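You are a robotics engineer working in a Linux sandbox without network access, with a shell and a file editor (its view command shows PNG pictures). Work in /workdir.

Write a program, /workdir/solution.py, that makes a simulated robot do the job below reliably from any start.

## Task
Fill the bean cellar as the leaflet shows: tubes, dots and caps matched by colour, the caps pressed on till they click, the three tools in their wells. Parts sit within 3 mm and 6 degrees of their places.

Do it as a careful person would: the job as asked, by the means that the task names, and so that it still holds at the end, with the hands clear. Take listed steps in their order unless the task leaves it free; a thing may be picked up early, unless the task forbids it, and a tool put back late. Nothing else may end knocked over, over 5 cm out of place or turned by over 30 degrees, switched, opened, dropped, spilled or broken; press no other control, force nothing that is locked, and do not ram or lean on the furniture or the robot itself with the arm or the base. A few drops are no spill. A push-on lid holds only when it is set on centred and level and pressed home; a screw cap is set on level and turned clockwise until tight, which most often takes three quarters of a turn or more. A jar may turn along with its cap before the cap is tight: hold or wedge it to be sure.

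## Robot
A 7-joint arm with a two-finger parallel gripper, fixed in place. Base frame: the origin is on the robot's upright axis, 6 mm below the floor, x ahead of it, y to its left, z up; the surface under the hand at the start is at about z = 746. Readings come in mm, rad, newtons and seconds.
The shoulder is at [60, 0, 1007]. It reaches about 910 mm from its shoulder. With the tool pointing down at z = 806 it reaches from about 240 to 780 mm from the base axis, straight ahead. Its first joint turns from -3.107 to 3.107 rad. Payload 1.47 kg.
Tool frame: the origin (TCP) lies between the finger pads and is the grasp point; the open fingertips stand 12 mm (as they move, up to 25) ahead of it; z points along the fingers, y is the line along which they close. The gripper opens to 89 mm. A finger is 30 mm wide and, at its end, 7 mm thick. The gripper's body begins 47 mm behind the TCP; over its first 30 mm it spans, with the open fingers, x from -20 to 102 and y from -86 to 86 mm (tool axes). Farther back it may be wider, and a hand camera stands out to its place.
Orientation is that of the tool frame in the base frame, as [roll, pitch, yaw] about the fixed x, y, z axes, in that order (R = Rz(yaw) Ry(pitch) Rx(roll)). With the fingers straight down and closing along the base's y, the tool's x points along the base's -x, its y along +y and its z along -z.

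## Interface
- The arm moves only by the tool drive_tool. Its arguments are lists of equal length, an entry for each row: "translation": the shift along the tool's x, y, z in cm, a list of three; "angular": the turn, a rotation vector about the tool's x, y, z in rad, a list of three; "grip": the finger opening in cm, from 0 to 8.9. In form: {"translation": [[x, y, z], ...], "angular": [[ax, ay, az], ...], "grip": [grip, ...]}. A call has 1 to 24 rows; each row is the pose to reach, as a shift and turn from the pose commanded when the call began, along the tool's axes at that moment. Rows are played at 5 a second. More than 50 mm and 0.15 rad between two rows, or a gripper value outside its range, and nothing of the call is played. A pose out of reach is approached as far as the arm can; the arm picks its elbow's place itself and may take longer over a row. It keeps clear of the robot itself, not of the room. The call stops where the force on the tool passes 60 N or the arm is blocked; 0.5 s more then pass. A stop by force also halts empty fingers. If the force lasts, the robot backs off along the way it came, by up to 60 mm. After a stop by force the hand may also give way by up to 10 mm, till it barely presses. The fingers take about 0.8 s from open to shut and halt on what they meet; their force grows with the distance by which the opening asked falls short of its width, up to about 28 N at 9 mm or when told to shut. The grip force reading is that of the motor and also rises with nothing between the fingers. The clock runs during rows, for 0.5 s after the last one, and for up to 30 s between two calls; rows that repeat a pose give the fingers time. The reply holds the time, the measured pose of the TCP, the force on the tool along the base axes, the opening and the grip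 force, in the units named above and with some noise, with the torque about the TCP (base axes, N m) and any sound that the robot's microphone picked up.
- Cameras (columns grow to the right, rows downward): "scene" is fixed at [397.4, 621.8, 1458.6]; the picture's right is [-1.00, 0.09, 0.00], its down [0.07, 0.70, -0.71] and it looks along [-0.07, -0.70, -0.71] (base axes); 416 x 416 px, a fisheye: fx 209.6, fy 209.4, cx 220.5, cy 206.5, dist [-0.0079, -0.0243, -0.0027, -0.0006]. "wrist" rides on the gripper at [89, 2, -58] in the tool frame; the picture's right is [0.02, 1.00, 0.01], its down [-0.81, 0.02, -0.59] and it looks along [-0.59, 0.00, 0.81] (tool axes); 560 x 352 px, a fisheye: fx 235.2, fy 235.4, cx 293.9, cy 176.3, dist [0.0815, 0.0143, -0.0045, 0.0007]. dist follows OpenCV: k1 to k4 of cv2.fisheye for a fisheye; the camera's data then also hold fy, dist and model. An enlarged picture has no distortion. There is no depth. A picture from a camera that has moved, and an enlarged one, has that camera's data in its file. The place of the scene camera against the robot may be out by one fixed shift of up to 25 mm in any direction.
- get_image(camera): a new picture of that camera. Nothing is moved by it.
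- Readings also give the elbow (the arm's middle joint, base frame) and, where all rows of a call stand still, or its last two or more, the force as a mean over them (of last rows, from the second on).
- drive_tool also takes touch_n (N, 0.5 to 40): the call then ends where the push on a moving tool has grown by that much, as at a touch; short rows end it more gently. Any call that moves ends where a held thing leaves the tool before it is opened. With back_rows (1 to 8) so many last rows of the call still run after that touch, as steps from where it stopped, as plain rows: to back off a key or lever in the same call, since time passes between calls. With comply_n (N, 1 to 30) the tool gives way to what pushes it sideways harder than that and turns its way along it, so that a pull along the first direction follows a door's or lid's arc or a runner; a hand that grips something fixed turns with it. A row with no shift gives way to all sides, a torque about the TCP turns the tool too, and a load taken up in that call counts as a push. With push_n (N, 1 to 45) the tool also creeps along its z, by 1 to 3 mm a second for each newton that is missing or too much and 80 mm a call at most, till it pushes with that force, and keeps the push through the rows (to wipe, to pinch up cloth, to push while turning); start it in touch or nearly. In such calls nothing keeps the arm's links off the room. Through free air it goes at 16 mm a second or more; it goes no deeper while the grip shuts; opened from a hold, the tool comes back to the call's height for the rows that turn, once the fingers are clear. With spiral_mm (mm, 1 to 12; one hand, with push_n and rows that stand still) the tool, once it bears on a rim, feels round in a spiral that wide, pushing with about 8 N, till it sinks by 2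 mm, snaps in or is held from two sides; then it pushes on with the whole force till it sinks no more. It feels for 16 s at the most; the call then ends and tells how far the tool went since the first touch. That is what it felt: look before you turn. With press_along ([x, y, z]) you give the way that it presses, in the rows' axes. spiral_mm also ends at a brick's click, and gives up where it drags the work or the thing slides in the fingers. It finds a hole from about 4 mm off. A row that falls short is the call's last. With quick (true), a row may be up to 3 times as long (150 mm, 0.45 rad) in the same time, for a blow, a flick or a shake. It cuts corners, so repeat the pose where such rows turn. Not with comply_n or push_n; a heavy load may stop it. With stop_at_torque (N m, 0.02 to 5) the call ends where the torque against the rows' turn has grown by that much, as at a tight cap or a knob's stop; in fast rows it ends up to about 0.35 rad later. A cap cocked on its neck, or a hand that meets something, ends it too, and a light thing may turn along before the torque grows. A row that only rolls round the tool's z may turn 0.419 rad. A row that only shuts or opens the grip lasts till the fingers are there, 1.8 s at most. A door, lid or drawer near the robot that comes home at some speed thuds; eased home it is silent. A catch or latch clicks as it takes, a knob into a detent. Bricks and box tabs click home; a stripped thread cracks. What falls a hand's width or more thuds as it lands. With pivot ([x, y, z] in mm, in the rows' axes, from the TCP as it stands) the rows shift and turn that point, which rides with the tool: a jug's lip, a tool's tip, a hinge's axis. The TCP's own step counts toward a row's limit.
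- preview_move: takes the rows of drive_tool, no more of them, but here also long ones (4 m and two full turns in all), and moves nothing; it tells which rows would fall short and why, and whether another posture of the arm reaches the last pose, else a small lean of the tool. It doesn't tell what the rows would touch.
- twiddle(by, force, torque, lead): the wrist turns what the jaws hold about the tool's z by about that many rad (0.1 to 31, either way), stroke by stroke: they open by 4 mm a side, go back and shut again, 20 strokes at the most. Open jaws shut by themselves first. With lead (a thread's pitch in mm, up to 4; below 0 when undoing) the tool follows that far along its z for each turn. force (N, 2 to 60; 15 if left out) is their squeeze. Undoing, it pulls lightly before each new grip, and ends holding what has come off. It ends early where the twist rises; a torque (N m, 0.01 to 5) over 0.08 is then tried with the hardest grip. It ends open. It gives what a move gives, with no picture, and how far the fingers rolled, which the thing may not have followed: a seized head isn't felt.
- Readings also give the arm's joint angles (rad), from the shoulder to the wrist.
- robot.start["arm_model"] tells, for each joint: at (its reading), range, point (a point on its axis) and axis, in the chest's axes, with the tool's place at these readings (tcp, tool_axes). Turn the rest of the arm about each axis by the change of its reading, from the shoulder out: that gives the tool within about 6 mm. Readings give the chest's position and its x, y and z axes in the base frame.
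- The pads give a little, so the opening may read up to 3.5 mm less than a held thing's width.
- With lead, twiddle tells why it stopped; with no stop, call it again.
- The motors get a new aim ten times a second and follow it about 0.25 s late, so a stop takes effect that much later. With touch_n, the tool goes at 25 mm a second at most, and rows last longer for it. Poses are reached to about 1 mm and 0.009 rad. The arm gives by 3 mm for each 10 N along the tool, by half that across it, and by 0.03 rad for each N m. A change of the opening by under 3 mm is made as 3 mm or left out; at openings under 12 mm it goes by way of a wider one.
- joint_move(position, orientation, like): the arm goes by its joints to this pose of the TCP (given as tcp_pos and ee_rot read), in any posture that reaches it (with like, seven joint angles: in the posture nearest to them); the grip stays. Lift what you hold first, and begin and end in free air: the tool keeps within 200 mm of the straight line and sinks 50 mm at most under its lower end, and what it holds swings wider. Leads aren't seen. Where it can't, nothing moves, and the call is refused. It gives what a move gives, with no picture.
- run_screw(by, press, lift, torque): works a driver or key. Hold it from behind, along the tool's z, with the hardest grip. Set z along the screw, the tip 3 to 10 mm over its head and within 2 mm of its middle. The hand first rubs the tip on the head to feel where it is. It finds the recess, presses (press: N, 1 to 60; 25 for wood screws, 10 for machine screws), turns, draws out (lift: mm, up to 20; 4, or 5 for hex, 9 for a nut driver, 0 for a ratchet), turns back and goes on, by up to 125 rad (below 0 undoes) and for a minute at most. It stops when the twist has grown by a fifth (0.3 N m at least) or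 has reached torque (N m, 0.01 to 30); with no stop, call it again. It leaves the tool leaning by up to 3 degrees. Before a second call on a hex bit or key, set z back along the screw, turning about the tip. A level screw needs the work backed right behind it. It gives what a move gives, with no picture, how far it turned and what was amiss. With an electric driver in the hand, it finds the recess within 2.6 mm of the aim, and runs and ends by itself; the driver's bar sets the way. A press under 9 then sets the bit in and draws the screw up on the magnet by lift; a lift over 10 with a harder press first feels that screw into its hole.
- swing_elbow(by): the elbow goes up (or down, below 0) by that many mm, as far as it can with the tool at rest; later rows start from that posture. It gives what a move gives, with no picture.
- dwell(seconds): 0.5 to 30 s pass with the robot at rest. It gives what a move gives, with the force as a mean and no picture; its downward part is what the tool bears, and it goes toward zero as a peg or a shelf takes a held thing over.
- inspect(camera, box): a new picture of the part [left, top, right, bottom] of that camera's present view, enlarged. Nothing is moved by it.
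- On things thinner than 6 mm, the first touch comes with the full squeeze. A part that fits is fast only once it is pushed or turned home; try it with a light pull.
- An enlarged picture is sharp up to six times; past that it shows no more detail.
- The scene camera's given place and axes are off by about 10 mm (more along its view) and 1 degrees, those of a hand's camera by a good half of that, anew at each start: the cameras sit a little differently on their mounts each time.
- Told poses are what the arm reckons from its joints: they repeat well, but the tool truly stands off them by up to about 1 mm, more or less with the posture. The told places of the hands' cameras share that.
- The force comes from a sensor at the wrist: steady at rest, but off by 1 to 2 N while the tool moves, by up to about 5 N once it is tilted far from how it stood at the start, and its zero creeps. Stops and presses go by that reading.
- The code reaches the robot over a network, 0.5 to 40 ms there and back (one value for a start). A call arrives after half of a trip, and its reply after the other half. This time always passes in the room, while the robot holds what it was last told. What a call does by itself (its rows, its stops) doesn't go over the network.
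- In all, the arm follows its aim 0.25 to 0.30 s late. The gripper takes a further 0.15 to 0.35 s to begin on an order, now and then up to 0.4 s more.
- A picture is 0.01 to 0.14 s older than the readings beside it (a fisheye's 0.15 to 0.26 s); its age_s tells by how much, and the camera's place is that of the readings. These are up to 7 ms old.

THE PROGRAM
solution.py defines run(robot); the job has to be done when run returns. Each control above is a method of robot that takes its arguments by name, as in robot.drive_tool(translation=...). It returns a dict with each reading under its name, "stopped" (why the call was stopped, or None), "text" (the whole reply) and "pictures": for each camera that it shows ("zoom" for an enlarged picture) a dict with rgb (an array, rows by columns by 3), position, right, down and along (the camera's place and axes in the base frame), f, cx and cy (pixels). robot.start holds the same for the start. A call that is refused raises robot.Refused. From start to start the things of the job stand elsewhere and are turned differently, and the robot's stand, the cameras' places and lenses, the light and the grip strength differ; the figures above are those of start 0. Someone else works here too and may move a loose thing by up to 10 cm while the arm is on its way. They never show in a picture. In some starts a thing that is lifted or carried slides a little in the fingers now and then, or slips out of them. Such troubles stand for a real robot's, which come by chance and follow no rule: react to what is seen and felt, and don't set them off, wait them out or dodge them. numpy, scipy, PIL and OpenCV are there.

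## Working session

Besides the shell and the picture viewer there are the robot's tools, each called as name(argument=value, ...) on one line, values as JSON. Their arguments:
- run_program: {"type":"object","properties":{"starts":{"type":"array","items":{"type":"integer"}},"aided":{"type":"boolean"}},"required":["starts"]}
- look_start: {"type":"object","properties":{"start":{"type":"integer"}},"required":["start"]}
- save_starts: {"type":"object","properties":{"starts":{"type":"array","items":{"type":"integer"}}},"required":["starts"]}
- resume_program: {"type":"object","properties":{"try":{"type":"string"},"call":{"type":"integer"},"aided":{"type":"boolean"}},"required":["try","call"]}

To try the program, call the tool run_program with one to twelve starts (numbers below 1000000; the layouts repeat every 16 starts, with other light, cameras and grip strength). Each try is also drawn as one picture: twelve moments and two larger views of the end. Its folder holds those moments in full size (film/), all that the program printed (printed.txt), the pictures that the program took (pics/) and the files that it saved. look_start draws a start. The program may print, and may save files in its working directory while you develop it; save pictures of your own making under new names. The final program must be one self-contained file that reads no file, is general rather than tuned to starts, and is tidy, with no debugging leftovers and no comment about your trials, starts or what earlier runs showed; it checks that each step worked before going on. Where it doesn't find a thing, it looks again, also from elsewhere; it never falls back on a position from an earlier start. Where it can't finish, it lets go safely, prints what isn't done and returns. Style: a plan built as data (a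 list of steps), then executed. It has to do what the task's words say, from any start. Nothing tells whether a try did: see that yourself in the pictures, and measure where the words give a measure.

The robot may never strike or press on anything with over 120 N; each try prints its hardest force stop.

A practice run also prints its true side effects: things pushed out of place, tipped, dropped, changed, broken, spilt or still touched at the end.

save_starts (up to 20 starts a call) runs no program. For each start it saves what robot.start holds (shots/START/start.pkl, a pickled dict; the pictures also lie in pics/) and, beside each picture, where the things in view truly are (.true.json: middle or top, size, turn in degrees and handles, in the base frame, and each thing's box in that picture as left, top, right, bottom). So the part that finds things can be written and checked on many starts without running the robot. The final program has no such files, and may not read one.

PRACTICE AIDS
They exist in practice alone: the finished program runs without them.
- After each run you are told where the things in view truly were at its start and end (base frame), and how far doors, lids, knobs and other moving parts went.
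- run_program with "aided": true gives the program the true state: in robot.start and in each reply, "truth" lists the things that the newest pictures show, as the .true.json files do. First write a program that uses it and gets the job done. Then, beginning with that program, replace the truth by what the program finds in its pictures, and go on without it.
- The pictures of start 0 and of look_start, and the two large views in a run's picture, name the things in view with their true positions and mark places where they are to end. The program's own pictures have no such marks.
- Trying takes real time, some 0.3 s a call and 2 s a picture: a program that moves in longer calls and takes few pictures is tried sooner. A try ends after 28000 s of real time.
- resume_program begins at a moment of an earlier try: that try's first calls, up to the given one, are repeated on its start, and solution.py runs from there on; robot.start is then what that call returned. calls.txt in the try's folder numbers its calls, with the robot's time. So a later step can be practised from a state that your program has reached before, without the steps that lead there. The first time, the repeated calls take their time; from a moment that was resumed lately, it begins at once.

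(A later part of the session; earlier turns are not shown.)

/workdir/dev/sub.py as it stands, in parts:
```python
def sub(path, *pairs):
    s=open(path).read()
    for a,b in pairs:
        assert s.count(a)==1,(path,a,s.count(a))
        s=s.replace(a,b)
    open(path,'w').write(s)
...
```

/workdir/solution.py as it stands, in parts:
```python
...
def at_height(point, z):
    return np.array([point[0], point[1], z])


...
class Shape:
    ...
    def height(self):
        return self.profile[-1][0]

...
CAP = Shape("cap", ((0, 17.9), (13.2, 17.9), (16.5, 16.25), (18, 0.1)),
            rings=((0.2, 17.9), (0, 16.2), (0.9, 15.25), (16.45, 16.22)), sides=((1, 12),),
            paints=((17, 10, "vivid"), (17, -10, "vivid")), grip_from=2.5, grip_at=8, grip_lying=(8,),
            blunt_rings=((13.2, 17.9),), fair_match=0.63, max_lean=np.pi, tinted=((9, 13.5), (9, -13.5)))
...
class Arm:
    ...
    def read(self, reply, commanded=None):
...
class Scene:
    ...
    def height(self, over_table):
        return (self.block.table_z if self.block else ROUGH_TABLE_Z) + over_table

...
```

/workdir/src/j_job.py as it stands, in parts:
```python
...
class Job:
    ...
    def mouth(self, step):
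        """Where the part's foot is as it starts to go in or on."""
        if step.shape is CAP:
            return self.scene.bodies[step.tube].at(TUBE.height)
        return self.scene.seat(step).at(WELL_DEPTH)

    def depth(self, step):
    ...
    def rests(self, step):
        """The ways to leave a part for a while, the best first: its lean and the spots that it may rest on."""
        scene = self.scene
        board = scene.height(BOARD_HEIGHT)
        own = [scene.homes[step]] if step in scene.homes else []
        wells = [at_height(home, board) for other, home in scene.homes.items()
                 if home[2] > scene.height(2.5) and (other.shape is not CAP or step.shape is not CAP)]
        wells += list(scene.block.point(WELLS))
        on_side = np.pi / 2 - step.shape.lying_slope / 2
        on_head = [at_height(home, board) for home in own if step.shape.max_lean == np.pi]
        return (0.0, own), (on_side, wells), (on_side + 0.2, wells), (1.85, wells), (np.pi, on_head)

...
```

```bash
cd /workdir && cat src/e_match.py src/ex_leaflet.py src/f_fit.py
```

```text
# ---------------------------------------------------------------- finding parts

COLOURS = ("red", "orange", "yellow", "green", "blue", "purple")
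COLOUR_WHEEL = (-3, 21, 46, 122, 218, 269, 357, 381)  # their angles, and once more round to orange


def hue_and_saturation(colours):
    """Hues count from 0 to 6 here, one for each step from a colour to the next."""
    converted = cv2.cvtColor(colours.astype(np.float32), cv2.COLOR_RGB2HSV)
    return np.interp(converted[..., 0], COLOUR_WHEEL, range(8)), converted[..., 1]


def hue_gap(a, b):
    return np.abs((a - b + 3) % 6 - 3)


def hue_of(sightings):
    """The prevailing hue at points in views."""
    colours = []
    for view, points in sightings:
        pixels = view.project(points)
        colours += list(sample(view.rgb.astype(np.float32), pixels)[view.shows(pixels)])
    if not colours:
        return np.nan
    (hue,), (saturation,) = hue_and_saturation(np.array([colours]))
    return hue[np.argmin(np.minimum(hue_gap(hue[:, None], hue), 0.8) @ saturation ** 2)]


def colour_names(hues):
    """Give each hue a different one of the colour names."""
    gaps = np.nan_to_num(hue_gap(np.array(hues)[:, None], np.arange(6)), nan=1.5)
    return [COLOURS[column] for column in linear_sum_assignment(np.minimum(gaps, 1.5) ** 2)[1]]


def edge_field(view, blur):
    """The edges' direction at each pixel, as a doubled angle whose length nears 1 on a clear edge."""
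    smooth = cv2.GaussianBlur(np.sqrt(view.rgb.astype(np.float32)), (0, 0), blur)
    dx, dy = (blur * cv2.Sobel(smooth, cv2.CV_32F, *order, scale=1 / 8) for order in ((1, 0), (0, 1)))
    xx, yy, xy = (dx * dx).sum(2), (dy * dy).sum(2), (dx * dy).sum(2)
    return np.dstack([xx - yy, 2 * xy]) / (xx + yy + 0.08)[..., None]


def agreement(found, normals):
    """How well the edges found face the way of the normals: from 1, to -1 at right angles."""
    x, y = normals[..., 0], normals[..., 1]
    return found[..., 0] * (x * x - y * y) + found[..., 1] * 2 * x * y


def paint_maps(view):
    """For each look that a spot can have, how well each pixel of a wide view has it (0 to 1)."""
    colour = cv2.GaussianBlur(view.rgb.astype(np.float32), (0, 0), 0.8) + 4
    around = cv2.medianBlur(np.ascontiguousarray(view.rgb), 71).astype(np.float32) + 4
    value = colour.max(2)
    saturation = 1 - colour.min(2) / value
    unlike = np.linalg.norm(unit(colour) - unit(around), axis=2)
    grey = ramp(saturation, 0.45, 0.25)
    return {"dark": ramp(value / around.max(2), 0.9, 0.6),
            "vivid": ramp(saturation, 0.2, 0.45) * ramp(unlike, 0.02, 0.12) * ramp(value, 25, 50),
            "grey": grey * ramp(unlike, 0.03, 0.12),
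            "pale": grey * ramp(colour.min(2) / around.min(2), 0.7, 1.1),
            "warm": ramp(1 - colour[..., 2] / colour[..., 0], 0.25, 0.5)}


def novelty(view, earlier):
    """How much each pixel differs from all near it in an earlier view from the same place (0 to 1)."""
    now, then = (np.sqrt(cv2.GaussianBlur(v.rgb.astype(np.float32), (0, 0), 0.8) + 8) for v in (view, earlier))
    then *= np.median(now / then, (0, 1))
    near = np.ones((3, 3), np.uint8)
    return ramp(np.maximum(now - cv2.dilate(then, near), cv2.erode(then, near) - now).max(2), 0.3, 1.0)


def paint_score(view, maps, trials):
    """Per trial place: how well its telling spots match, and whether the view shows them."""
    score, shown = 1.0, True
    for height, size, look in trials.shape.paints:
        pixels = view.project(trials.paint_points(view.eye, height, size))
        score = score * sample(maps[look], pixels).mean(1)
        shown = shown & view.shows(pixels).all(1)
    score = score ** (1 / len(trials.shape.paints))
    if "new" in maps:
        spine = trials.at(np.linspace(0.2, 0.8, 4)[:, None, None] * trials.shape.height)
        score = (0.4 + 0.6 * score) * sample(maps["new"], view.project(spine)).mean(0)
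    return score, shown


def tint_score(view, trials):
    """Per trial place: how well the part's own colour shows where it should (0 to 1)."""
    if trials.hue is None:
        return np.ones(len(np.atleast_2d(trials.foot)))
    points = np.concatenate([trials.paint_points(view.eye, *spot) for spot in trials.shape.tinted], 1)
    pixels = view.project(points)
    hue, saturation = hue_and_saturation(sample(view.rgb, pixels))
    match, shown = ramp(hue_gap(hue, trials.hue), 0.75, 0.45) * ramp(saturation, 0.1, 0.25), view.shows(pixels)
    return ramp((np.sum(match * shown, 1) + 0.2) / (shown.sum(1) + 0.3), 0.0, 0.8)


def outline_score(view, edges, trials, spacing=6.0):
    """Per trial place: how well the picture's edges follow the outline (up to 1)."""
    points, tangents = trials.outline(view.eye, spacing)
    *_, distance, height = trials.facing(view.eye)
    _, firsts, groups = np.unique(np.rint(np.arctan2(height, distance).ravel() / 0.1),
                                  return_index=True, return_inverse=True)
    seen = ~np.array([trials.pick(i).hides(view.eye, points[i], -0.3) for i in firsts])[groups]
    pixels = view.project(points)
    agree = -agreement(sample(edges, pixels), unit(view.project(points + 0.2 * tangents) - pixels))
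    shown = seen & view.shows(pixels)
    return np.sum(agree * shown, 1) / np.maximum(shown.sum(1), 0.5 * seen.sum(1) + 1)


class Survey:
    """Wide views of the table, searched together.

    Known things are left out of them.  Given earlier views from the same places, only what has changed counts.
    """

    def __init__(self, views, known, earlier=()):
        self.layers = []
        for view, before in itertools.zip_longest(views, earlier):
            free = view.cover([body.skin() for body in known]) == 0
            maps = {**paint_maps(view), **({"new": novelty(view, before)} if before else {})}
            self.layers.append((view, {look: free * values for look, values in maps.items()}, edge_field(view, 1.2)))

    def stirred(self, ground):
        """Those points on the ground over which more than one view shows a change."""
        votes = 0.0
        for view, maps, _ in self.layers:
            pixels = view.project(ground + np.array([12, 30, 55])[:, None, None] * UP)
            votes = votes + view.shows(pixels) * sample(maps["new"], pixels)
        return ground[votes.max(0) >= min(1.5, votes.max())]

    def score(self, trials, outlines):
        total, weight = 0.0, 0.5
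        for view, maps, edges in self.layers:
            score, shown = paint_score(view, maps, trials)
            score = score * tint_score(view, trials)
            if outlines:
                score = score * outline_score(view, edges, trials)
            nearness = shown * np.minimum(1.0, (450 / np.linalg.norm(trials.foot - view.eye, axis=1)) ** 4)
            total, weight = total + score * nearness, weight + nearness
        return total / weight

    def search(self, trials, count):
        """The best-matching distinct places among the trials, as (score, body)."""
        likely = trials.pick(np.argsort(-self.score(trials, False))[:len(trials.foot) // 15 + 1])
        scores = self.score(likely, True)
        found = []
        while len(found) < count and scores.max() > 0:
            found.append((scores.max(), likely.pick(scores.argmax())))
            scores[np.linalg.norm((likely.middle - found[-1][1].middle)[:, :2], axis=1) < 26] = 0
        return found

    def polish(self, body, free):
        """Slide the body, or move it every way if it is free, till it matches best; gives (score, body)."""
        ticks = np.array([0, -1, 1])
        nudges = lattice(ticks, ticks, *((ticks, 3 * ticks, 3 * ticks) if free else ([0], [0], [0])))
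        for size in (3, 3, 3, 1.5, 1.5, 0.8):
            trials = nudged(body, body.frame, size * nudges)
            scores = self.score(trials, True)
            body = trials.pick(scores.argmax())
        return scores.max(), body

    def hue(self, body):
        height, size, _ = body.shape.paints[0]
        return hue_of([(view, body.paint_points(view.eye, height, size)[0]) for view, _, _ in self.layers])


def best_distinct(scored, count, apart):
    """The best of (score, body) pairs, leaving out those with both ends near a better one's."""
    kept = []
    for score, body in sorted(scored, key=lambda entry: -entry[0]):
        ends = np.array([[0], [body.shape.height]])
        if all(np.linalg.norm(body.at(ends) - other.at(ends), axis=1).max() > apart for _, other in kept):
            kept.append((score, body))
    return kept[:count]


# ---------------------------------------------------------------- the leaflet

LEAFLET_WIDTH, LEAFLET_HEIGHT, LEAFLET_LEAN = 420.0, 300.0, 0.52


@dataclass(frozen=True)
class Leaflet:
    """The leaflet leans back from its foot; the hand has to keep off it, and the search off its drawings."""
    foot: np.ndarray
    back: np.ndarray

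    def skin(self):
        rising = np.sin(LEAFLET_LEAN) * self.back + np.cos(LEAFLET_LEAN) * UP
        spots = lattice(np.linspace(-0.52, 0.52, 30) * LEAFLET_WIDTH, np.linspace(0, LEAFLET_HEIGHT, 20))
        return self.foot - 5 * self.back + spots @ [np.cross(UP, self.back), rising]

    def covers(self, points):
        local = points - self.foot
        return (local @ self.back > 0) & (np.abs(local @ np.cross(UP, self.back)) < LEAFLET_WIDTH / 2)


def find_leaflet(views, block, cell=4.0):
    """Its foot is the long straight edge beyond the block at which the table gives way to white."""
    ticks = np.arange(-600, 600, cell)
    centre = polar(azimuth(block.top), radius(block.top) + 200, block.table_z)
    square = lattice(ticks, ticks, [0]).reshape(len(ticks), len(ticks), 3)
    total, count = 0.0, 1e-6
    for view in views:
        pixels = view.project(centre + square)
        shown = view.shows(pixels)
        total, count = total + shown * np.log(sample(view.rgb, pixels).min(2) + 30.0), count + shown
    paleness = np.where(count > 1, total / count, 0).astype(np.float32)
    found = []
    for angle in azimuth(block.top) + np.arange(-1.1, 1.1, 0.02):
        grid = square[60:-60] @ turn(angle * UP).T
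        turned = sample(paleness, (grid[..., 1::-1] - ticks[0]) / cell)
        edge = ramp(turned[2:] - turned[:-2], 0.05, 0.4) * (turned[:-2] > 3.5)
        score = ndimage.uniform_filter1d(edge, int(LEAFLET_WIDTH / cell), axis=1, mode="constant")
        found.append((score.max(), Leaflet(centre + grid[1:-1].reshape(-1, 3)[score.argmax()], heading(angle))))
    score, leaflet = max(found, key=lambda entry: entry[0])
    return leaflet if score > 0.4 else None


# ---------------------------------------------------------------- measuring parts


def nudged(body, frame, by):
    """The body shifted by[:3] along the frame's axes and leant by[3:] (degrees) about its x and y."""
    by = np.asarray(by, float)
    axis = Rotation.from_rotvec(np.radians(by[..., 3:]) @ frame[:, :2].T).apply(body.axis)
    pivot = body.at(body.shape.grip_at) + by[..., :3] @ frame.T
    return replace(body, foot=pivot - body.scale * body.shape.grip_at * axis, axis=axis)


def body_edges(view, body, others, span):
    """Edges near the body's outline; also which of the outline's points should show."""
    points, tangents = (part[0] for part in body.outline(view.eye, 1.2))
    outward = unit(np.cross(tangents, view.eye - points))
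    pixels, step, offsets, colours = edge_profiles(view, points, outward, span)
    slope = ndimage.gaussian_filter1d(np.sqrt(colours), 4.5 / span, axis=1, order=1) * 30 / span
    offset, height = crest(np.linalg.norm(slope, axis=2) * np.exp(-(offsets / span) ** 2), offsets)
    seen = np.all((pixels > 3) & (pixels < view.size - 4), 1)
    seen &= ~body.hides(view.eye, points, -0.25) & ~fingers_hide(view, points)
    for other in others:
        seen &= ~other.hides(view.eye, points, 1.0)
    along = unit(view.project(points + 0.1 * tangents) - pixels)
    return Edges(pixels + step * offset[:, None], along[:, ::-1] * (1, -1), seen & (height > 0.7)), seen


def shade_score(view, trials):
    """Per trial place: how much darker the black spot is than the lightest (0 to 1; 1 if seen end on)."""
    values = []
    for height in trials.shape.shaded:
        pixels = view.project(trials.paint_points(view.eye, height, trials.shape.radius_at(height)))
        values.append(sample(view.rgb, pixels).max(2).mean(1) + 3)
    side_on = np.linalg.norm(np.cross(trials.axis, unit(view.eye - trials.middle)), axis=-1)
    return np.maximum(ramp(np.max(values, 0) / values[-1], 1.2, 2.0), ramp(side_on, 0.45, 0.35))


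def colour_weight(view, trials):
    return 0.4 + 0.6 * (shade_score if trials.shape.shaded else tint_score)(view, trials)


def extent(normals):
    """The number of edge points, counted less the more they all run the same way."""
    return 2 * np.sqrt(max(np.linalg.det(normals.T @ normals), 0))


def refine(view, body, frame, spread, start, others=()):
    """Fit a nudge of the body to the edges, each number kept near 0 within its spread.

    Returns the fitted body and its match: the share of its outline that lies on an edge.
    """
    by = np.asarray(start, float)
    pixels_per_mm = view.pixels_per_mm(body.middle)
    for span in (2.0, 1.2, 0.7):
        edges, seen = body_edges(view, nudged(body, frame, by), others, span)
        if edges.good.sum() < 20:
            return nudged(body, frame, by), 0.0

        def misfit(x):
            return edges.misfit(view, nudged(body, frame, x).outline(view.eye, 1.2)[0][0]) / pixels_per_mm

        def cost(x):
            error = misfit(x) / (0.2 * span)
            return np.concatenate([0.35 * np.sign(error) * np.sqrt(np.log1p(error ** 2)), x / spread])

        by = least_squares(cost, by, method="lm", diff_step=1e-4, max_nfev=90).x
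    fitted, roughness = nudged(body, frame, by), body.shape.roughness
    found = unit(sample(edge_field(view, 1.2 * roughness * pixels_per_mm), edges.pixels))
    on_edge = (np.abs(misfit(by)) < roughness) & (agreement(found, edges.normals)[edges.good] > 0.75)
    share = extent(edges.normals[edges.good][on_edge]) / max(extent(edges.normals[seen]), 55)
    return fitted, share * colour_weight(view, fitted)[0]


def unobstructed(view, body, others):
    """The view without the parts that stand in front of the body."""
    outline = body.shown_outline(view.eye)
    return view.without([other.skin() for other in others
                         if isinstance(other, Body) and other.hides(view.eye, outline, 0.0).any()])


def likely_places(views, guess, others):
    """The two places that suit all the views best, for a part that is near the guess but may be turned otherwise."""
    views = [unobstructed(view, guess, others) for view in views]
    fields = [edge_field(view, view.pixels_per_mm(guess.middle)) for view in views]

    def best(trials):
        scores = sum(outline_score(view, edges, trials) for view, edges in zip(views, fields))
        return scores.max(), trials.pick(scores.argmax())

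    def polish(body):
        for size in (2.0, 2.0, 1.0, 1.0):
            score, body = best(nudged(body, body.frame, size * lattice(*[(-1, 0, 1)] * 3, *[(-3, 0, 3)] * 2)))
        return score, body

    shifts = lattice(*[np.arange(-7.5, 7.6, 2.5)] * 2, np.arange(-9, 9.1, 3))
    rough = [best(replace(body, foot=body.foot + shifts)) for body in guess.lookalikes()]
    return [body for _, body in best_distinct([polish(body) for _, body in best_distinct(rough, 8, 4)], 2, 4)]


def measure(view, body, frame, nudges, spread, others=()):
    """Try the nudges on the body, refine the best few and return the best fit with its share."""
    view, trials = unobstructed(view, body, others), nudged(body, frame, nudges)
    edges = edge_field(view, 0.6 * view.pixels_per_mm(body.middle))
    scores = outline_score(view, edges, trials, 3.5) * colour_weight(view, trials)
    fits = []
    for _ in range(4):
        start = nudges[scores.argmax()]
        scores[np.abs(nudges - start).max(1) < 2.5] = -1
        fits.append(refine(view, body, frame, spread, start + 1e-2, others))
    return max(fits, key=lambda fit: fit[1])


def locate(view, guess, others):
    """Measure a part that is within a few mm of the guess, and stands straight if the guess does."""
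    if guess.slant < 0.02:
        ticks = np.arange(-6, 6.1, 1.5)
        nudges, lean = lattice(ticks, ticks, (-4, 0, 4), [0], [0]), 0.3
    else:
        ticks = np.arange(-4.5, 4.6, 1.5)
        nudges, lean = lattice(ticks, ticks, ticks, (-5, 0, 5), (-5, 0, 5)), 10
    return measure(view, guess, guess.frame, nudges, np.array([10, 10, 10, lean, lean]), others)


def weigh(views, guess, others):
    """How much the views speak for a part near the guess, and the best (match, view, body) among them."""
    evidence, best = 0.0, (guess.shape.fair_match, None, guess)
    for view in views:
        body, match = locate(view, best[2], others)
        evidence += max(match - guess.shape.fair_match, -0.15) * len(body.shown_outline(view.eye))
        best = max(best, (match, view, body), key=lambda fit: fit[0])
    return evidence, best


def settle(view, body, level, others):
    """Measure the body again, given that it rests at this height; the farther off that is, the worse the match."""
    body = body.straight() if body.slant < 0.07 else body
    sight, rise = body.middle - view.eye, level - body.bottom
    guess = replace(body, foot=body.foot + sight * rise / min(sight[2], -50))
    body, match = refine(view, guess, np.eye(3), np.array([10, 10, 0.05, 0.1, 0.1]), np.full(5, 0.01), others)
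    return body, match - 0.02 * abs(rise)
```

```bash
cd /workdir && cat src/g_arm.py
```

```text
# ---------------------------------------------------------------- the arm

FULL_OPENING = 89.0
MAX_ROWS = 24
WRIST_BEHIND, WRIST_ASIDE = 247.0, 76.0  # from the TCP
FULL_STRETCH = 632.0
FOREARM_RADIUS = 62.0
PLAIN_POSTURE = (0.0, 0.0, 1.75, 0.0, 1.39)  # of the middle joints: the upper arm upright, the fingers down


class Trouble(Exception):
    """A step did not go as planned."""


def stretch(position, axes):
    """The least distance from the shoulder to the wrist at this pose of the tool."""
    flange = position - WRIST_BEHIND * axes[:, 2] - SHOULDER
    along = flange @ axes[:, 2]
    return np.hypot(along, np.linalg.norm(flange - along * axes[:, 2]) - WRIST_ASIDE)


def within_reach(position, axes):
    roll = wrap(yaw_of(axes) - azimuth(position))
    return 190.0 < stretch(position, axes) < FULL_STRETCH and abs(roll) < 2.65


def forearm(position, axes):
    """Points along the forearm from the wrist on, as low as it may lie."""
    flange = position - WRIST_BEHIND * axes[:, 2]
    aside = -heading(azimuth(flange)) - 2 * UP
    wrist = flange + WRIST_ASIDE * unit(aside - (aside @ axes[:, 2]) * axes[:, 2])
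    return wrist + np.arange(0, 201, 40)[:, None] * unit(SHOULDER + 100 * UP - wrist)


def route(first, last, step):
    """Poses that lead round the shoulder, rolling the way that the wrist's range allows and drawing in if need be."""
    def coordinates(position, axes):
        roll, pitch, yaw = Rotation.from_matrix(axes).as_euler("xyz")
        return np.array([azimuth(position), radius(position), position[2],
                         roll % (2 * np.pi), pitch, wrap(yaw - azimuth(position))])

    start = coordinates(*first)
    change = coordinates(*last) - start
    rolling = np.hypot(abs(change[0] + change[5]) + abs(change[3]), change[4])
    for inward in (0, 40, 80, 130, 180):
        round_way, out_way = change[0] * max(start[1], radius(last[0])), abs(change[1]) + np.pi * inward
        count = int(np.ceil(max(np.linalg.norm([round_way, out_way, change[2]]) / step, rolling / 0.13, 1)))
        shares = np.cumsum([0.3, 0.7] + [1.0] * (count - 1) + [0.7, 0.3]) / (count + 1)
        way = start + shares[:, None] * change
        way[:, 1] -= inward * np.sin(np.pi * shares)
        poses = [(polar(*c[:3]), Rotation.from_euler("xyz", [c[3], c[4], c[5] + c[0]]).as_matrix()) for c in way]
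        stretches = [stretch(*pose) for pose in poses]
        if max(stretches) < max(FULL_STRETCH, stretches[0] + 1, stretches[-1] + 1):
            break
    return poses


class Arm:
    """Moves in the base frame, and pictures from the hand's camera."""

    def __init__(self, robot):
        self.robot = robot
        self.opening = FULL_OPENING
        self.held = None    # the part in the fingers, in the tool's axes
        self.clicked = False
        self.fix = np.zeros(6)
        self.read(robot.start)
        self.lens = robot.start["pictures"]["wrist"]
        view = View(self.lens)
        self.camera_place = (view.eye - self.position) @ self.axes
        self.camera_axes = self.axes.T @ view.axes

    def read(self, reply, commanded=None):
        self.position = np.array(reply["tcp_pos"], float)
        self.axes = Rotation.from_euler("xyz", reply["ee_rot"]).as_matrix()
        self.width = reply["grip_width"]
        self.force = np.array(reply["contact_force"], float)
        self.joints = reply["joint angles"]
        self.clicked |= bool(re.search("heard:.*(snap|click)", reply["text"]))
        if commanded:
            self.track(*commanded)
        else:
            self.aim, self.aim_axes, self.aim_readings = self.position, self.axes, 1
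        if self.held and self.width < self.opening + 2:
            self.held = None
            raise Trouble("it slipped out of the fingers")

    def track(self, position, axes):
        """Rows count from the commanded pose, so that is kept as the aim; free moves pull it to the readings."""
        way = np.linalg.norm(position - self.aim)
        free = way > 3 and np.linalg.norm(self.force) < 6.5
        self.aim_readings = min(self.aim_readings + free, 5)
        gain, error = free / self.aim_readings, self.position - position
        self.aim = position + free * np.clip(max(way / 300, np.linalg.norm(error) - 1), gain, 1) * error
        self.aim_axes = turn(gain * Rotation.from_matrix(self.axes @ axes.T).as_rotvec()) @ axes

    def in_hand(self):
        return self.held.moved(self.axes, self.position)

    def hold(self, body):
        self.held = body.moved(self.axes.T, -self.position @ self.axes)

    def play(self, poses, **options):
        """Run through the poses; tells whether the last one was reached without a stop."""
        for first in range(0, len(poses), MAX_ROWS):
            rows = poses[first:first + MAX_ROWS]
            reply = self.robot.drive_tool(
                translation=[((p - self.aim) @ self.aim_axes / 10).tolist() for p, _ in rows],
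                angular=[Rotation.from_matrix(self.aim_axes.T @ a).as_rotvec().tolist() for _, a in rows],
                grip=[float(self.opening) / 10] * len(rows), **options)
            arrived = not reply["stopped"] and "out of reach" not in reply["text"]
            self.read(reply, rows[-1] if arrived and "push_n" not in options else None)
            if not arrived:
                return False
        return True

    def line(self, position, axes=None, step=30.0, rest=0, **options):
        """Go straight, at most step mm a row, and stay there for rest more rows."""
        rotvec = Rotation.from_matrix((self.aim_axes if axes is None else axes) @ self.aim_axes.T).as_rotvec()
        count = int(np.ceil(max(np.linalg.norm(position - self.aim) / step, np.linalg.norm(rotvec) / 0.1, 1)))
        poses = [(self.aim + share * (position - self.aim), turn(share * rotvec) @ self.aim_axes)
                 for share in np.arange(1, count + 1) / count]
        return self.play(poses + poses[-1:] * rest, **options)

    def feel_to(self, position, axes=None, rest=2):
        """Go straight and slowly to a pose, on a way that should be free."""
        arrived = self.line(position, axes, step=5.0, rest=rest, touch_n=5)
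        if not arrived and np.linalg.norm(self.position - position) > 3:
            raise Trouble("something was in the way")

    def rise(self, z, **options):
        return self.aim[2] >= z or self.line(at_height(self.aim, z), **options)

    def travel(self, position, axes):
        """Go to a pose through free air, gently if a part is held."""
        poses = route((self.aim, self.aim_axes), (position, axes), 24.0 if self.held else 42.0)
        return self.play(poses + poses[-1:] * 2)

    def wrist_overturned(self):
        return abs(self.joints[4]) > 1.57 and self.joints[5] < 0

    def wound_up(self):
        return abs(self.joints[2]) > 2.2 if self.held else abs(self.joints[2]) > 1.3 or self.wrist_overturned()

    def raise_elbow(self):
        """An elbow that has sunk to one side winds the shoulder up when the arm reaches out or draws in."""
        if 0.55 < abs(self.joints[2]) < 1.45:
            with contextlib.suppress(self.robot.Refused):
                self.read(self.robot.swing_elbow(by=300))

    def pose_at(self, joints):
        """The tool's pose at these joint angles."""
        model = {key: np.array(value) for key, value in self.robot.start["arm_model"].items()}
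        position, axes = model["tcp"], model["tool_axes"].T
        for point, axis, angle in list(zip(model["point"], model["axis"], joints - model["at"]))[::-1]:
            position, axes = point + turn(angle * axis) @ (position - point), turn(angle * axis) @ axes
        return position + self.robot.start["chest position"], axes

    def set_posture(self, joints):
        """Go to a posture by the joints; tells whether there was a way."""
        position, axes = self.pose_at(joints)
        try:
            self.read(self.robot.joint_move(position=position.tolist(), like=joints.tolist(),
                                            orientation=Rotation.from_matrix(axes).as_euler("xyz").tolist()))
        except self.robot.Refused:
            return False
        return True

    def unwind(self, bearing, roll=0.0):
        """Take the plain posture, if need be by way of poses that are farther from the joints' ends."""
        plain = np.array([bearing, *PLAIN_POSTURE, -roll])
        if not self.wrist_overturned() and self.set_posture(plain):
            return
        raised = np.clip(self.joints, -2.9, 2.9)
        raised[[1, 3]] = plain[[1, 3]]
        for joints in np.linspace(self.joints, raised, 4)[1:]:
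            self.set_posture(joints)
        way, z = azimuth(self.aim) - 0.13 * self.joints[0], self.pose_at(plain)[0][2]
        if self.wrist_overturned():  # it only turns back with the fingers raised
            self.travel(polar(way, 560, z), tool_axes(way, 1.3))
            if self.set_posture(plain):
                return
        self.travel(polar(way, 560, z), tool_axes(way, 0.2))
        self.set_posture(plain)

    def set_opening(self, opening):
        self.opening = np.clip(opening, 0.0, FULL_OPENING)
        self.play([(self.aim, self.aim_axes)] * 2)

    def eye_at(self, position, axes):
        return position + axes @ self.camera_place

    def facing_pose(self, target, axes, distance):
        """The tool's pose that has the target at this distance, in the free part of the picture."""
        return target - axes @ (distance * self.camera_axes @ (0.0, -0.15, 0.99) + self.camera_place), axes

    def snapshot(self):
        return self.view_of(self.robot.get_image(camera="wrist")["pictures"]["wrist"])

    def close_up(self, points):
        """An enlarged picture of the part of the view that holds these points."""
        right, down, along = (self.axes @ self.camera_axes).T
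        view = View({**self.lens, "position": self.eye_at(self.position, self.axes),
                     "right": right, "down": down, "along": along}, self.fix)
        pixels = view.project(points)
        low = np.clip(pixels.min(0) - 10, 0, view.size - 40)
        high = np.clip(pixels.max(0) + 10, low + 40, view.size)
        box = [int(value) for value in (*low, *high)]
        return self.view_of(self.robot.inspect(camera="wrist", box=box)["pictures"]["zoom"])

    def view_of(self, picture):
        fingers = box_corners(hand_boxes(self.width)[[0, 1, 2, 4, 5, 6]]) @ self.axes.T + self.position
        return View({**picture, "hand": (self.position, self.axes, self.width)}, self.fix).without(fingers)
```

```bash
cd /workdir && cat src/i_scene.py
```

```text
# ---------------------------------------------------------------- the plan


@dataclass(frozen=True)
class Step:
    """Put one part in its place: by the dot of its colour, or in a well."""
    shape: Shape
    colour: str = None
    well: int = None

    @property
    def tube(self):
        return Step(TUBE, self.colour)

    def __str__(self):
        return f"{self.colour} {self.shape.name}" if self.colour else self.shape.name


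# One stage for each picture of the leaflet; within a stage the order is free.
STAGES = [
    [Step(TUBE, "red"), Step(TUBE, "orange"), Step(TUBE, "yellow")],
    [Step(TUBE, "green"), Step(TUBE, "blue"), Step(TUBE, "purple")],
    [Step(CAP, "red"), Step(CAP, "orange"), Step(CAP, "yellow")],
    [Step(CAP, "green"), Step(CAP, "blue"), Step(CAP, "purple")],
    [Step(FUNNEL, well=0)],
    [Step(MISTER, well=1)],
    [Step(BRUSH, well=2)],
]
PLAN = [step for stage in STAGES for step in stage]
MAX_ATTEMPTS = 10

WELL_DEPTH = 28.0       # at scale 1, as the next three
CAP_OVERLAP = 12.0
BOARD_HEIGHT = 16.0
RESTING_HEIGHTS = (0.0, 5.0, BOARD_HEIGHT, 40.0)  # on the table, in a board's well, on a board, on the block
CLEAR_HEIGHT = 122.0    # over the table; no part reaches this high
SURVEY_HEIGHT = 315.0   # of the TCP
SURVEY_STATIONS = ((-0.85, 380), (-0.35, 380), (0.15, 380), (0.6, 380), (1.05, 380),  # bearing from the block's,
                   (0.9, 590), (0.6, 590), (0.25, 590), (-0.2, 590), (-0.6, 590))     # distance from the shoulder
SIDE_LOOKS = ((0, 0), (1.2, 0), (-1.2, 0), (2.3, 0), (-2.3, 0), (0, 1.0), (0.8, 1.0), (-0.8, 1.0))  # roll, tilt
DOWNWARD_TILT = 0.57    # of the tool, for the camera to look down
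PRESS_FORCE = 47.0
DETOUR = 100.0          # cost of having to put a part down and take it anew
CRAMPED = 40.0          # cost of a pose at which the hand may graze something


# ---------------------------------------------------------------- knowing where things are


class Scene:
    """What is known of the table, and the looks that keep it up to date."""

    def __init__(self, arm):
        self.arm = arm
        self.block = self.leaflet = None
        self.first_views = []
        self.holes = {}     # colour -> its hole in the block's drawing
        self.bodies = {}    # step -> its part, where that is known to stand
        self.homes = {}     # step -> a point on which its part has stood upright
        self.seen = {}      # step -> its part as it was last seen at rest
        self.lost = {}      # step -> where its part was missed
        self.hues = dict(zip(COLOURS, range(6)))  # colour -> its hue in this light

    def height(self, over_table):
        return (self.block.table_z if self.block else ROUGH_TABLE_Z) + over_table

    def others(self, *steps):
        return [body for step, body in self.bodies.items() if step not in steps]

    def hiders(self, *steps):
        return self.others(*steps) + ([self.arm.in_hand()] if self.arm.held else [])

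    def surroundings(self, *steps):
        top = self.block.point(lattice(np.linspace(-140, 140, 36), np.linspace(-57.5, 57.5, 12)))
        things = filter(None, [self.leaflet, *self.others(*steps)])
        return Surroundings(self.height(0), np.vstack([top] + [thing.skin() for thing in things]))

    def hidden(self, pose, points, *steps):
        """The share of the points that the other parts hide from the camera at this pose."""
        eye = self.arm.eye_at(*pose)
        return np.mean(np.any([body.hides(eye, points, 2.0) for body in self.others(*steps)], 0))

    def obscured(self, step, pose):
        """The same for the upper half of a part."""
        body = self.bodies[step]
        points = body.skin()[::3]
        return self.hidden(pose, points[points[:, 2] > body.middle[2]], step)

    def seat(self, step):
        """The part of a step as it is to end."""
        scale = self.block.scale
        foot = self.block.point(self.holes[step.colour] if step.colour else WELLS[step.well])
        lift = TUBE.height - CAP_OVERLAP if step.shape is CAP else 0.0
        return Body(step.shape, scale, foot + scale * (lift - WELL_DEPTH) * UP, hue=self.hues.get(step.colour))

    def seated(self, step):
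        """Whether the part is in its place; a cap may still have to be pressed down."""
        if step not in self.bodies or self.bodies[step].lean > 0.1:
            return False
        error = self.bodies[step].middle - self.seat(step).middle
        return np.hypot(*error[:2]) < 3 and -3 < error[2] < (9 if step.shape is CAP else 3)

    # -- getting about

    def go(self, position, axes):
        """Travel at height; the arm's posture is set anew where it has wound itself up."""
        arm = self.arm
        arm.rise(min(position[2], self.height(TRAVEL_HEIGHT)))
        if abs(radius(position) - radius(arm.aim)) > 20:
            arm.raise_elbow()
        if arm.wound_up() or not arm.travel(position, axes):
            arm.rise(self.height(TRAVEL_HEIGHT + 50))
            arm.unwind(azimuth(position), wrap(yaw_of(axes) - azimuth(position)))
            if not arm.travel(position, axes):
                raise Trouble("the arm did not get there")

    def carry_over(self, position, axes):
        """Bring the held part to over a pose, no higher than it takes to clear everything."""
        arm, surroundings = self.arm, self.surroundings()
        low = self.height(CLEAR_HEIGHT) + np.linalg.norm(arm.held.skin(), axis=1).max()
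        way = route((at_height(arm.aim, low), arm.aim_axes), (at_height(position, low), axes), 40.0)
        free = all(surroundings.room(*pose, arm.width) > 9 for pose in way)
        self.go(at_height(position, low if free else self.height(TRAVEL_HEIGHT)), axes)

    def go_over(self, position, axes):
        """Travel above everything and come down to a pose that is clear of it all."""
        self.go(at_height(position, max(self.height(TRAVEL_HEIGHT), position[2])), axes)
        if self.arm.aim[2] > position[2] + 3 and not self.arm.line(position, rest=2):
            raise Trouble("the way down was blocked")

    def face(self, point, distance):
        """Turn the camera on a point, from above where the arm reaches that far."""
        for tilt in (DOWNWARD_TILT, 0.3, 0.8, 1.0, 0.0):
            position, axes = self.arm.facing_pose(point, tool_axes(azimuth(point), tilt), distance)
            if within_reach(position, axes) and radius(position) < 680:
                return self.go_over(position, axes)
        raise Trouble("it is out of sight")

    def viewpoints(self, step, body):
        """Poses for slanting looks at a part from different sides, the freest first."""
        surroundings, poses = self.surroundings(), []
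        lowest = self.height(TRAVEL_HEIGHT if self.arm.held else CLEAR_HEIGHT + 45)
        for roll, tilt in SIDE_LOOKS:
            position, axes = self.arm.facing_pose(body.middle, tool_axes(azimuth(body.middle) + roll, tilt), 210)
            pose = at_height(position, max(position[2], lowest)), axes
            if surroundings.cost(*pose, FULL_OPENING) == 0:
                poses.append(pose)
        return sorted(poses, key=lambda pose: round(self.hidden(pose, body.skin(), step), 1))

    # -- the block

    def find_block(self):
        arm = self.arm
        bearing = azimuth(arm.position)
        block = spot_block(View(arm.lens), at_height(arm.position, self.height(40)), 560)
        arm.rise(self.height(330))
        arm.unwind(bearing)
        bearings = sorted(np.arange(-1.8, 1.9, 0.45), key=lambda angle: abs(angle - bearing))
        while True:
            if block:
                self.face(block.top, 300)
                view = arm.close_up(block.rim())
                block = spot_block(view, block.top, 220)
                if block and fit_block(view, block, OPENINGS, (0, 1, 3, 4), (4, 2))[2] > 0.6:
                    return block, view
            if not bearings:
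                raise Trouble("the block was not found")
            bearing = bearings.pop(0)
            self.go(polar(bearing, 480, self.height(340)), tool_axes(bearing, DOWNWARD_TILT))
            block = spot_block(arm.snapshot(), at_height(arm.position, self.height(40)), 450)

    def study_block(self):
        """Look at the block from many sides, which also tells how the camera sits on the hand."""
        arm = self.arm
        block, view = self.find_block()
        views = [view]
        for roll, tilt, distance, along in ((1.4, 0.0, 280, -30), (2.4, 0.0, 190, 50), (0.5, 0.0, 190, -50),
                                            (-1.0, 0.0, 190, 50), (-2.4, 0.0, 190, -50), (-1.4, 0.5, 300, 0)):
            axes = tool_axes(azimuth(block.top) + roll, tilt)
            pose = arm.facing_pose(block.point((along, 0)), axes, distance)
            if within_reach(*pose) and arm.travel(*pose):
                views.append(arm.close_up(block.rim()))
        sightings = []
        for view in views:
            seen = spot_block(view, block.top, 220)
            if seen:
                sightings.append((view.picture, fit_block(view, seen, OPENINGS, (0, 1, 3, 4), (4, 2))[1]))
        fix, block, _ = calibrate(sightings, block)
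        sightings = [(v.picture, block_edges(View(v.picture, fix), block, OPENINGS, 1.5)) for v in views]
        fix, block, misfit = calibrate(sightings, block)
        if misfit > 1.0 or len(views) < 4:
            raise Trouble("the views of the block do not agree")
        arm.fix, self.block = fix, block
        views = [View(view.picture, fix) for view in views]
        hues = [hue_of([(view, block.point(dot[None])) for view in views]) for dot in DOTS]
        self.holes = dict(zip(colour_names(hues), HOLES))

    def shift_block(self, block):
        """Note the block's new place; what sits in it has gone along."""
        axes = turn((block.yaw - self.block.yaw) * UP)
        for step in filter(self.seated, PLAN):
            self.bodies[step] = self.bodies[step].moved(axes, block.top - axes @ self.block.top)
        self.block = block

    def follow_block(self, view, guess=None):
        """Measure the block anew by the dots and holes that show; tells whether that worked."""
        guess, hiders = guess or self.block, self.hiders()
        marks = [i for i, mark in enumerate(guess.point(MARKS)[:, None])
                 if view.shows(view.project(mark))[0] and not any(b.hides(view.eye, mark, 3.0)[0] for b in hiders)]
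        if len(marks) < 2:
            return False
        free = (0, 1, 3) if np.ptp(MARKS[marks, 0]) > 120 else (0, 1)
        block, _, share = fit_block(view, guess, marks, free, (4, 2, 1.2))
        if share > 0.6:
            self.shift_block(block)
        return share > 0.6

    def refind_block(self):
        for distance in (330, 400):
            self.face(self.block.top, distance)
            if self.follow_block(self.arm.close_up(self.block.rim())):
                return
            guess = spot_block(self.arm.snapshot(), self.block.top, 300)
            if guess and self.follow_block(self.arm.close_up(guess.rim()), replace(guess, scale=self.block.scale)):
                return
        raise Trouble("the block is not where it was")

    # -- the parts

    def scan(self, stations, height, ground, earlier=()):
        """A survey from (bearing, distance) stations, and those points on the ground that are worth searching."""
        self.arm.rise(self.height(TRAVEL_HEIGHT))
        self.arm.opening = FULL_OPENING
        views = []
        for bearing, distance in stations:
            self.go(polar(bearing, np.clip(distance, 340, 620), self.height(height)), tool_axes(bearing, DOWNWARD_TILT))
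            views.append(self.arm.snapshot())
        self.first_views = self.first_views or views
        self.leaflet = self.leaflet or find_leaflet(views, self.block)
        survey = Survey(views, self.others(), earlier)
        if earlier:
            return survey, survey.stirred(ground)
        return survey, ground[~self.leaflet.covers(ground)] if self.leaflet else ground

    def scan_table(self, aside=0.0, earlier=()):
        middle = azimuth(self.block.top)
        ground = lattice(np.arange(-900, 1000, 5), np.arange(-900, 900, 5), [self.height(0)])
        inside = (np.abs(radius(ground.T) - 560) < 320) & (np.abs(wrap(azimuth(ground.T) - middle)) < 1.3)
        stations = [(middle + (1 + aside) * offset - aside, distance) for offset, distance in SURVEY_STATIONS]
        return self.scan(stations, SURVEY_HEIGHT, ground[inside], earlier)

    def scan_round(self, point):
        bearing, distance = azimuth(point), np.clip(radius(point) - 40, 400, 600)
        stations = [(bearing + aside / distance, distance + out) for aside, out in ((-120, 20), (0, -90), (120, 20))]
        offsets = lattice(np.arange(-200, 201, 5), np.arange(-200, 201, 5), [0])
        ground = at_height(point, self.height(0)) + offsets[np.linalg.norm(offsets, axis=1) < 200]
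        return self.scan(stations, TRAVEL_HEIGHT, ground)

    def survey(self):
        survey, ground = self.scan_table()
        for shape in (CAP, FUNNEL, TUBE, MISTER, BRUSH):
            steps = [step for step in PLAN if step.shape is shape]
            trials = Body(shape, self.block.scale, ground + (BOARD_HEIGHT if shape is CAP else 2.5) * UP)
            polished = [survey.polish(body, False) for _, body in survey.search(trials, len(steps) + 2)]
            found = [body for _, body in best_distinct(polished, len(steps), 20)]
            hues = [survey.hue(body) for body in found]
            if shape.tinted and found:
                steps = [Step(shape, colour) for colour in colour_names(hues)]
            for step, body, hue in zip(steps, found, hues):
                if shape is CAP and hue_gap(hue, self.hues[step.colour]) < 0.7:
                    self.hues[step.colour] = hue
                self.bodies[step] = replace(body, hue=self.hues.get(step.colour))

    def examine(self, step, guesses, views=()):
        """Measure a part close up, near one of the guesses; tells whether it is there."""
        views = views or [self.arm.close_up(guesses[0].skin())]
        hiders = self.hiders(step) + [self.block]
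        evidence, (match, view, body) = max((weigh(views, guess, hiders) for guess in guesses), key=lambda w: w[0])
        if evidence <= 0 or self.is_well(body):
            self.bodies.pop(step, None)
            self.lost.setdefault(step, guesses[0].middle)
            return False
        self.bodies[step] = body
        levels = [self.seat(step).foot[2]] if self.seated(step) else self.height(body.scale * np.array(RESTING_HEIGHTS))
        fits = [settle(view, body, level, hiders) for level in levels if abs(level - body.bottom) < 9]
        self.bodies[step] = self.seen[step] = max(fits + [(body, match - 0.14)], key=lambda fit: fit[1])[0]
        return True

    def sight(self, step):
        """The part as it now stands; where others hide it from here, as it was last seen."""
        body = self.bodies[step]
        obscured = self.obscured(step, (self.arm.position, self.arm.axes))
        if not self.examine(step, [body]) and obscured < 0.4:
            raise Trouble("it is no longer where it was")
        return self.bodies.setdefault(step, body)

    def shows_seated(self, step, *views):
        return self.examine(step, [self.seat(step)], views) and self.seated(step)

    def verify(self, step):
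        """Whether a part is in its place, by a look from here or else from other sides."""
        if self.shows_seated(step):
            return True
        for pose in self.viewpoints(step, self.seat(step))[:3]:
            self.go_over(*pose)
            if self.shows_seated(step):
                return True
        return False

    def confirm(self, step, guess):
        """Whether looks from three sides agree that a part is near the guess, however it is turned."""
        room, views = np.vstack([body.skin() for body in guess.lookalikes()]), []
        for pose in self.viewpoints(step, guess)[:3]:
            self.go_over(*pose)
            views.append(self.arm.close_up(room))
        return bool(views) and self.examine(step, [guess, *likely_places(views, guess, self.hiders(step))], views)

    def is_well(self, body):
        """Whether a seeming cap is the empty well that a tube has stood in."""
        return body.shape is CAP and any(np.hypot(*(body.middle - home)[:2]) < 8 and body.middle[2] - home[2] < 16
                                         for step, home in self.homes.items() if step.shape is TUBE)

    def candidates(self, step, survey, ground):
        """Where a stray part may be, standing, lying or leaning; the likeliest first."""
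        model = self.seat(step)
        leans = ((0.0, 1), (0.45, 6), (0.95, 12), (np.pi / 2 - step.shape.lying_slope, 24), (np.pi, 1))
        axes = cones((lean, count) for lean, count in leans if lean <= step.shape.max_lean)
        found = []
        for axis, level in itertools.product(axes, (0, BOARD_HEIGHT, 40)):
            found += survey.search(model.resting(ground + model.scale * level * UP, axis), 2)
        on_tubes = self.block.point(np.linspace(HOLES[0], HOLES[-1], 45)) + (TUBE.height - WELL_DEPTH) * UP
        for axis in axes:
            found += survey.search(model.resting(on_tubes, axis), 1)
        found += survey.search(replace(model, foot=np.array([self.seat(other).foot for other in PLAN])), 1)
        polished = [survey.polish(body, True) for _, body in best_distinct(found, 20, 14)]
        return [body for score, body in best_distinct(polished, 4, 20) if score > 0.07]

    def guesses(self, step):
        """Where to look for a part: as it was left, in its place, round where it was missed, and all over."""
        missed = self.lost.get(step, self.arm.position)
        nearby = functools.partial(self.scan_round, missed)
        changes = functools.partial(self.scan_table, earlier=self.first_views)
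        scans = [nearby, changes] if step in self.lost or step in self.bodies else [changes, nearby]
        yield from filter(None, [self.bodies.get(step) or self.seen.get(step)])
        if np.hypot(*(missed - self.seat(step).foot)[:2]) < 60:
            yield self.seat(step)
        for scan in scans + [functools.partial(self.scan_table, aside=0.15)]:
            yield from self.candidates(step, *scan())

    def seek(self, step):
        if not any(self.confirm(step, guess) for guess in self.guesses(step)):
            raise Trouble("it was not found")
        self.lost.pop(step, None)
```

```bash
cd /workdir && cp dev/src_v3/h_grasp.py src/h_grasp.py && python3 - <<'EOF'
import sys
sys.path.insert(0,'dev')
from sub import sub
sub('src/j_job.py',
('''        wells = [at_height(home, board) for other, home in scene.homes.items()
                 if home[2] > scene.height(2.5) and (other.shape is not CAP or step.shape is not CAP)]
''','''        if step.shape is CAP:
            return (0.0, own), (0.6, own), (1.62, own), (np.pi, own)
        wells = [at_height(home, board) for home in scene.homes.values() if home[2] > scene.height(2.5)]
'''))
EOF
dev/mk.sh final; awk 'length>120' solution.py; python3 -m pyflakes solution.py 2>&1 | head; grep -n -i "print\|open(\|save\|truth" solution.py
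python3 - <<'EOF'
import re,collections
s=open('/workdir/solution.py').read()
names=set(re.findall(r'^\s*def (\w+)',s,re.M))|set(re.findall(r'\b([A-Z][A-Z_]{2,})\b',s))
print([n for n in names if len(re.findall(r'\b'+n+r'\b',s))<2])
EOF
rm -rf dev/src_v4; cp -r src dev/src_v4
```

```text
1923 solution.py
python3.13: No module named pyflakes
1891:            print(f"{label}: {trouble}")
1923:    print("Not done: " + ", ".join(map(str, left)) if left else "The bean cellar is filled.")
['BORDER_REPLICATE', 'INTER_LINEAR', '__str__', 'DOT_MARKS']
```

```bash
cd /workdir && sed -i '/^DOT_MARKS = /d' src/c_block.py && dev/mk.sh final && rm -rf dev/src_v4 && cp -r src dev/src_v4 && cp solution.py dev/final_v4.py && python3 -c "import solution; print(len(solution.PLAN))"
```

```text
1922 solution.py
15
```

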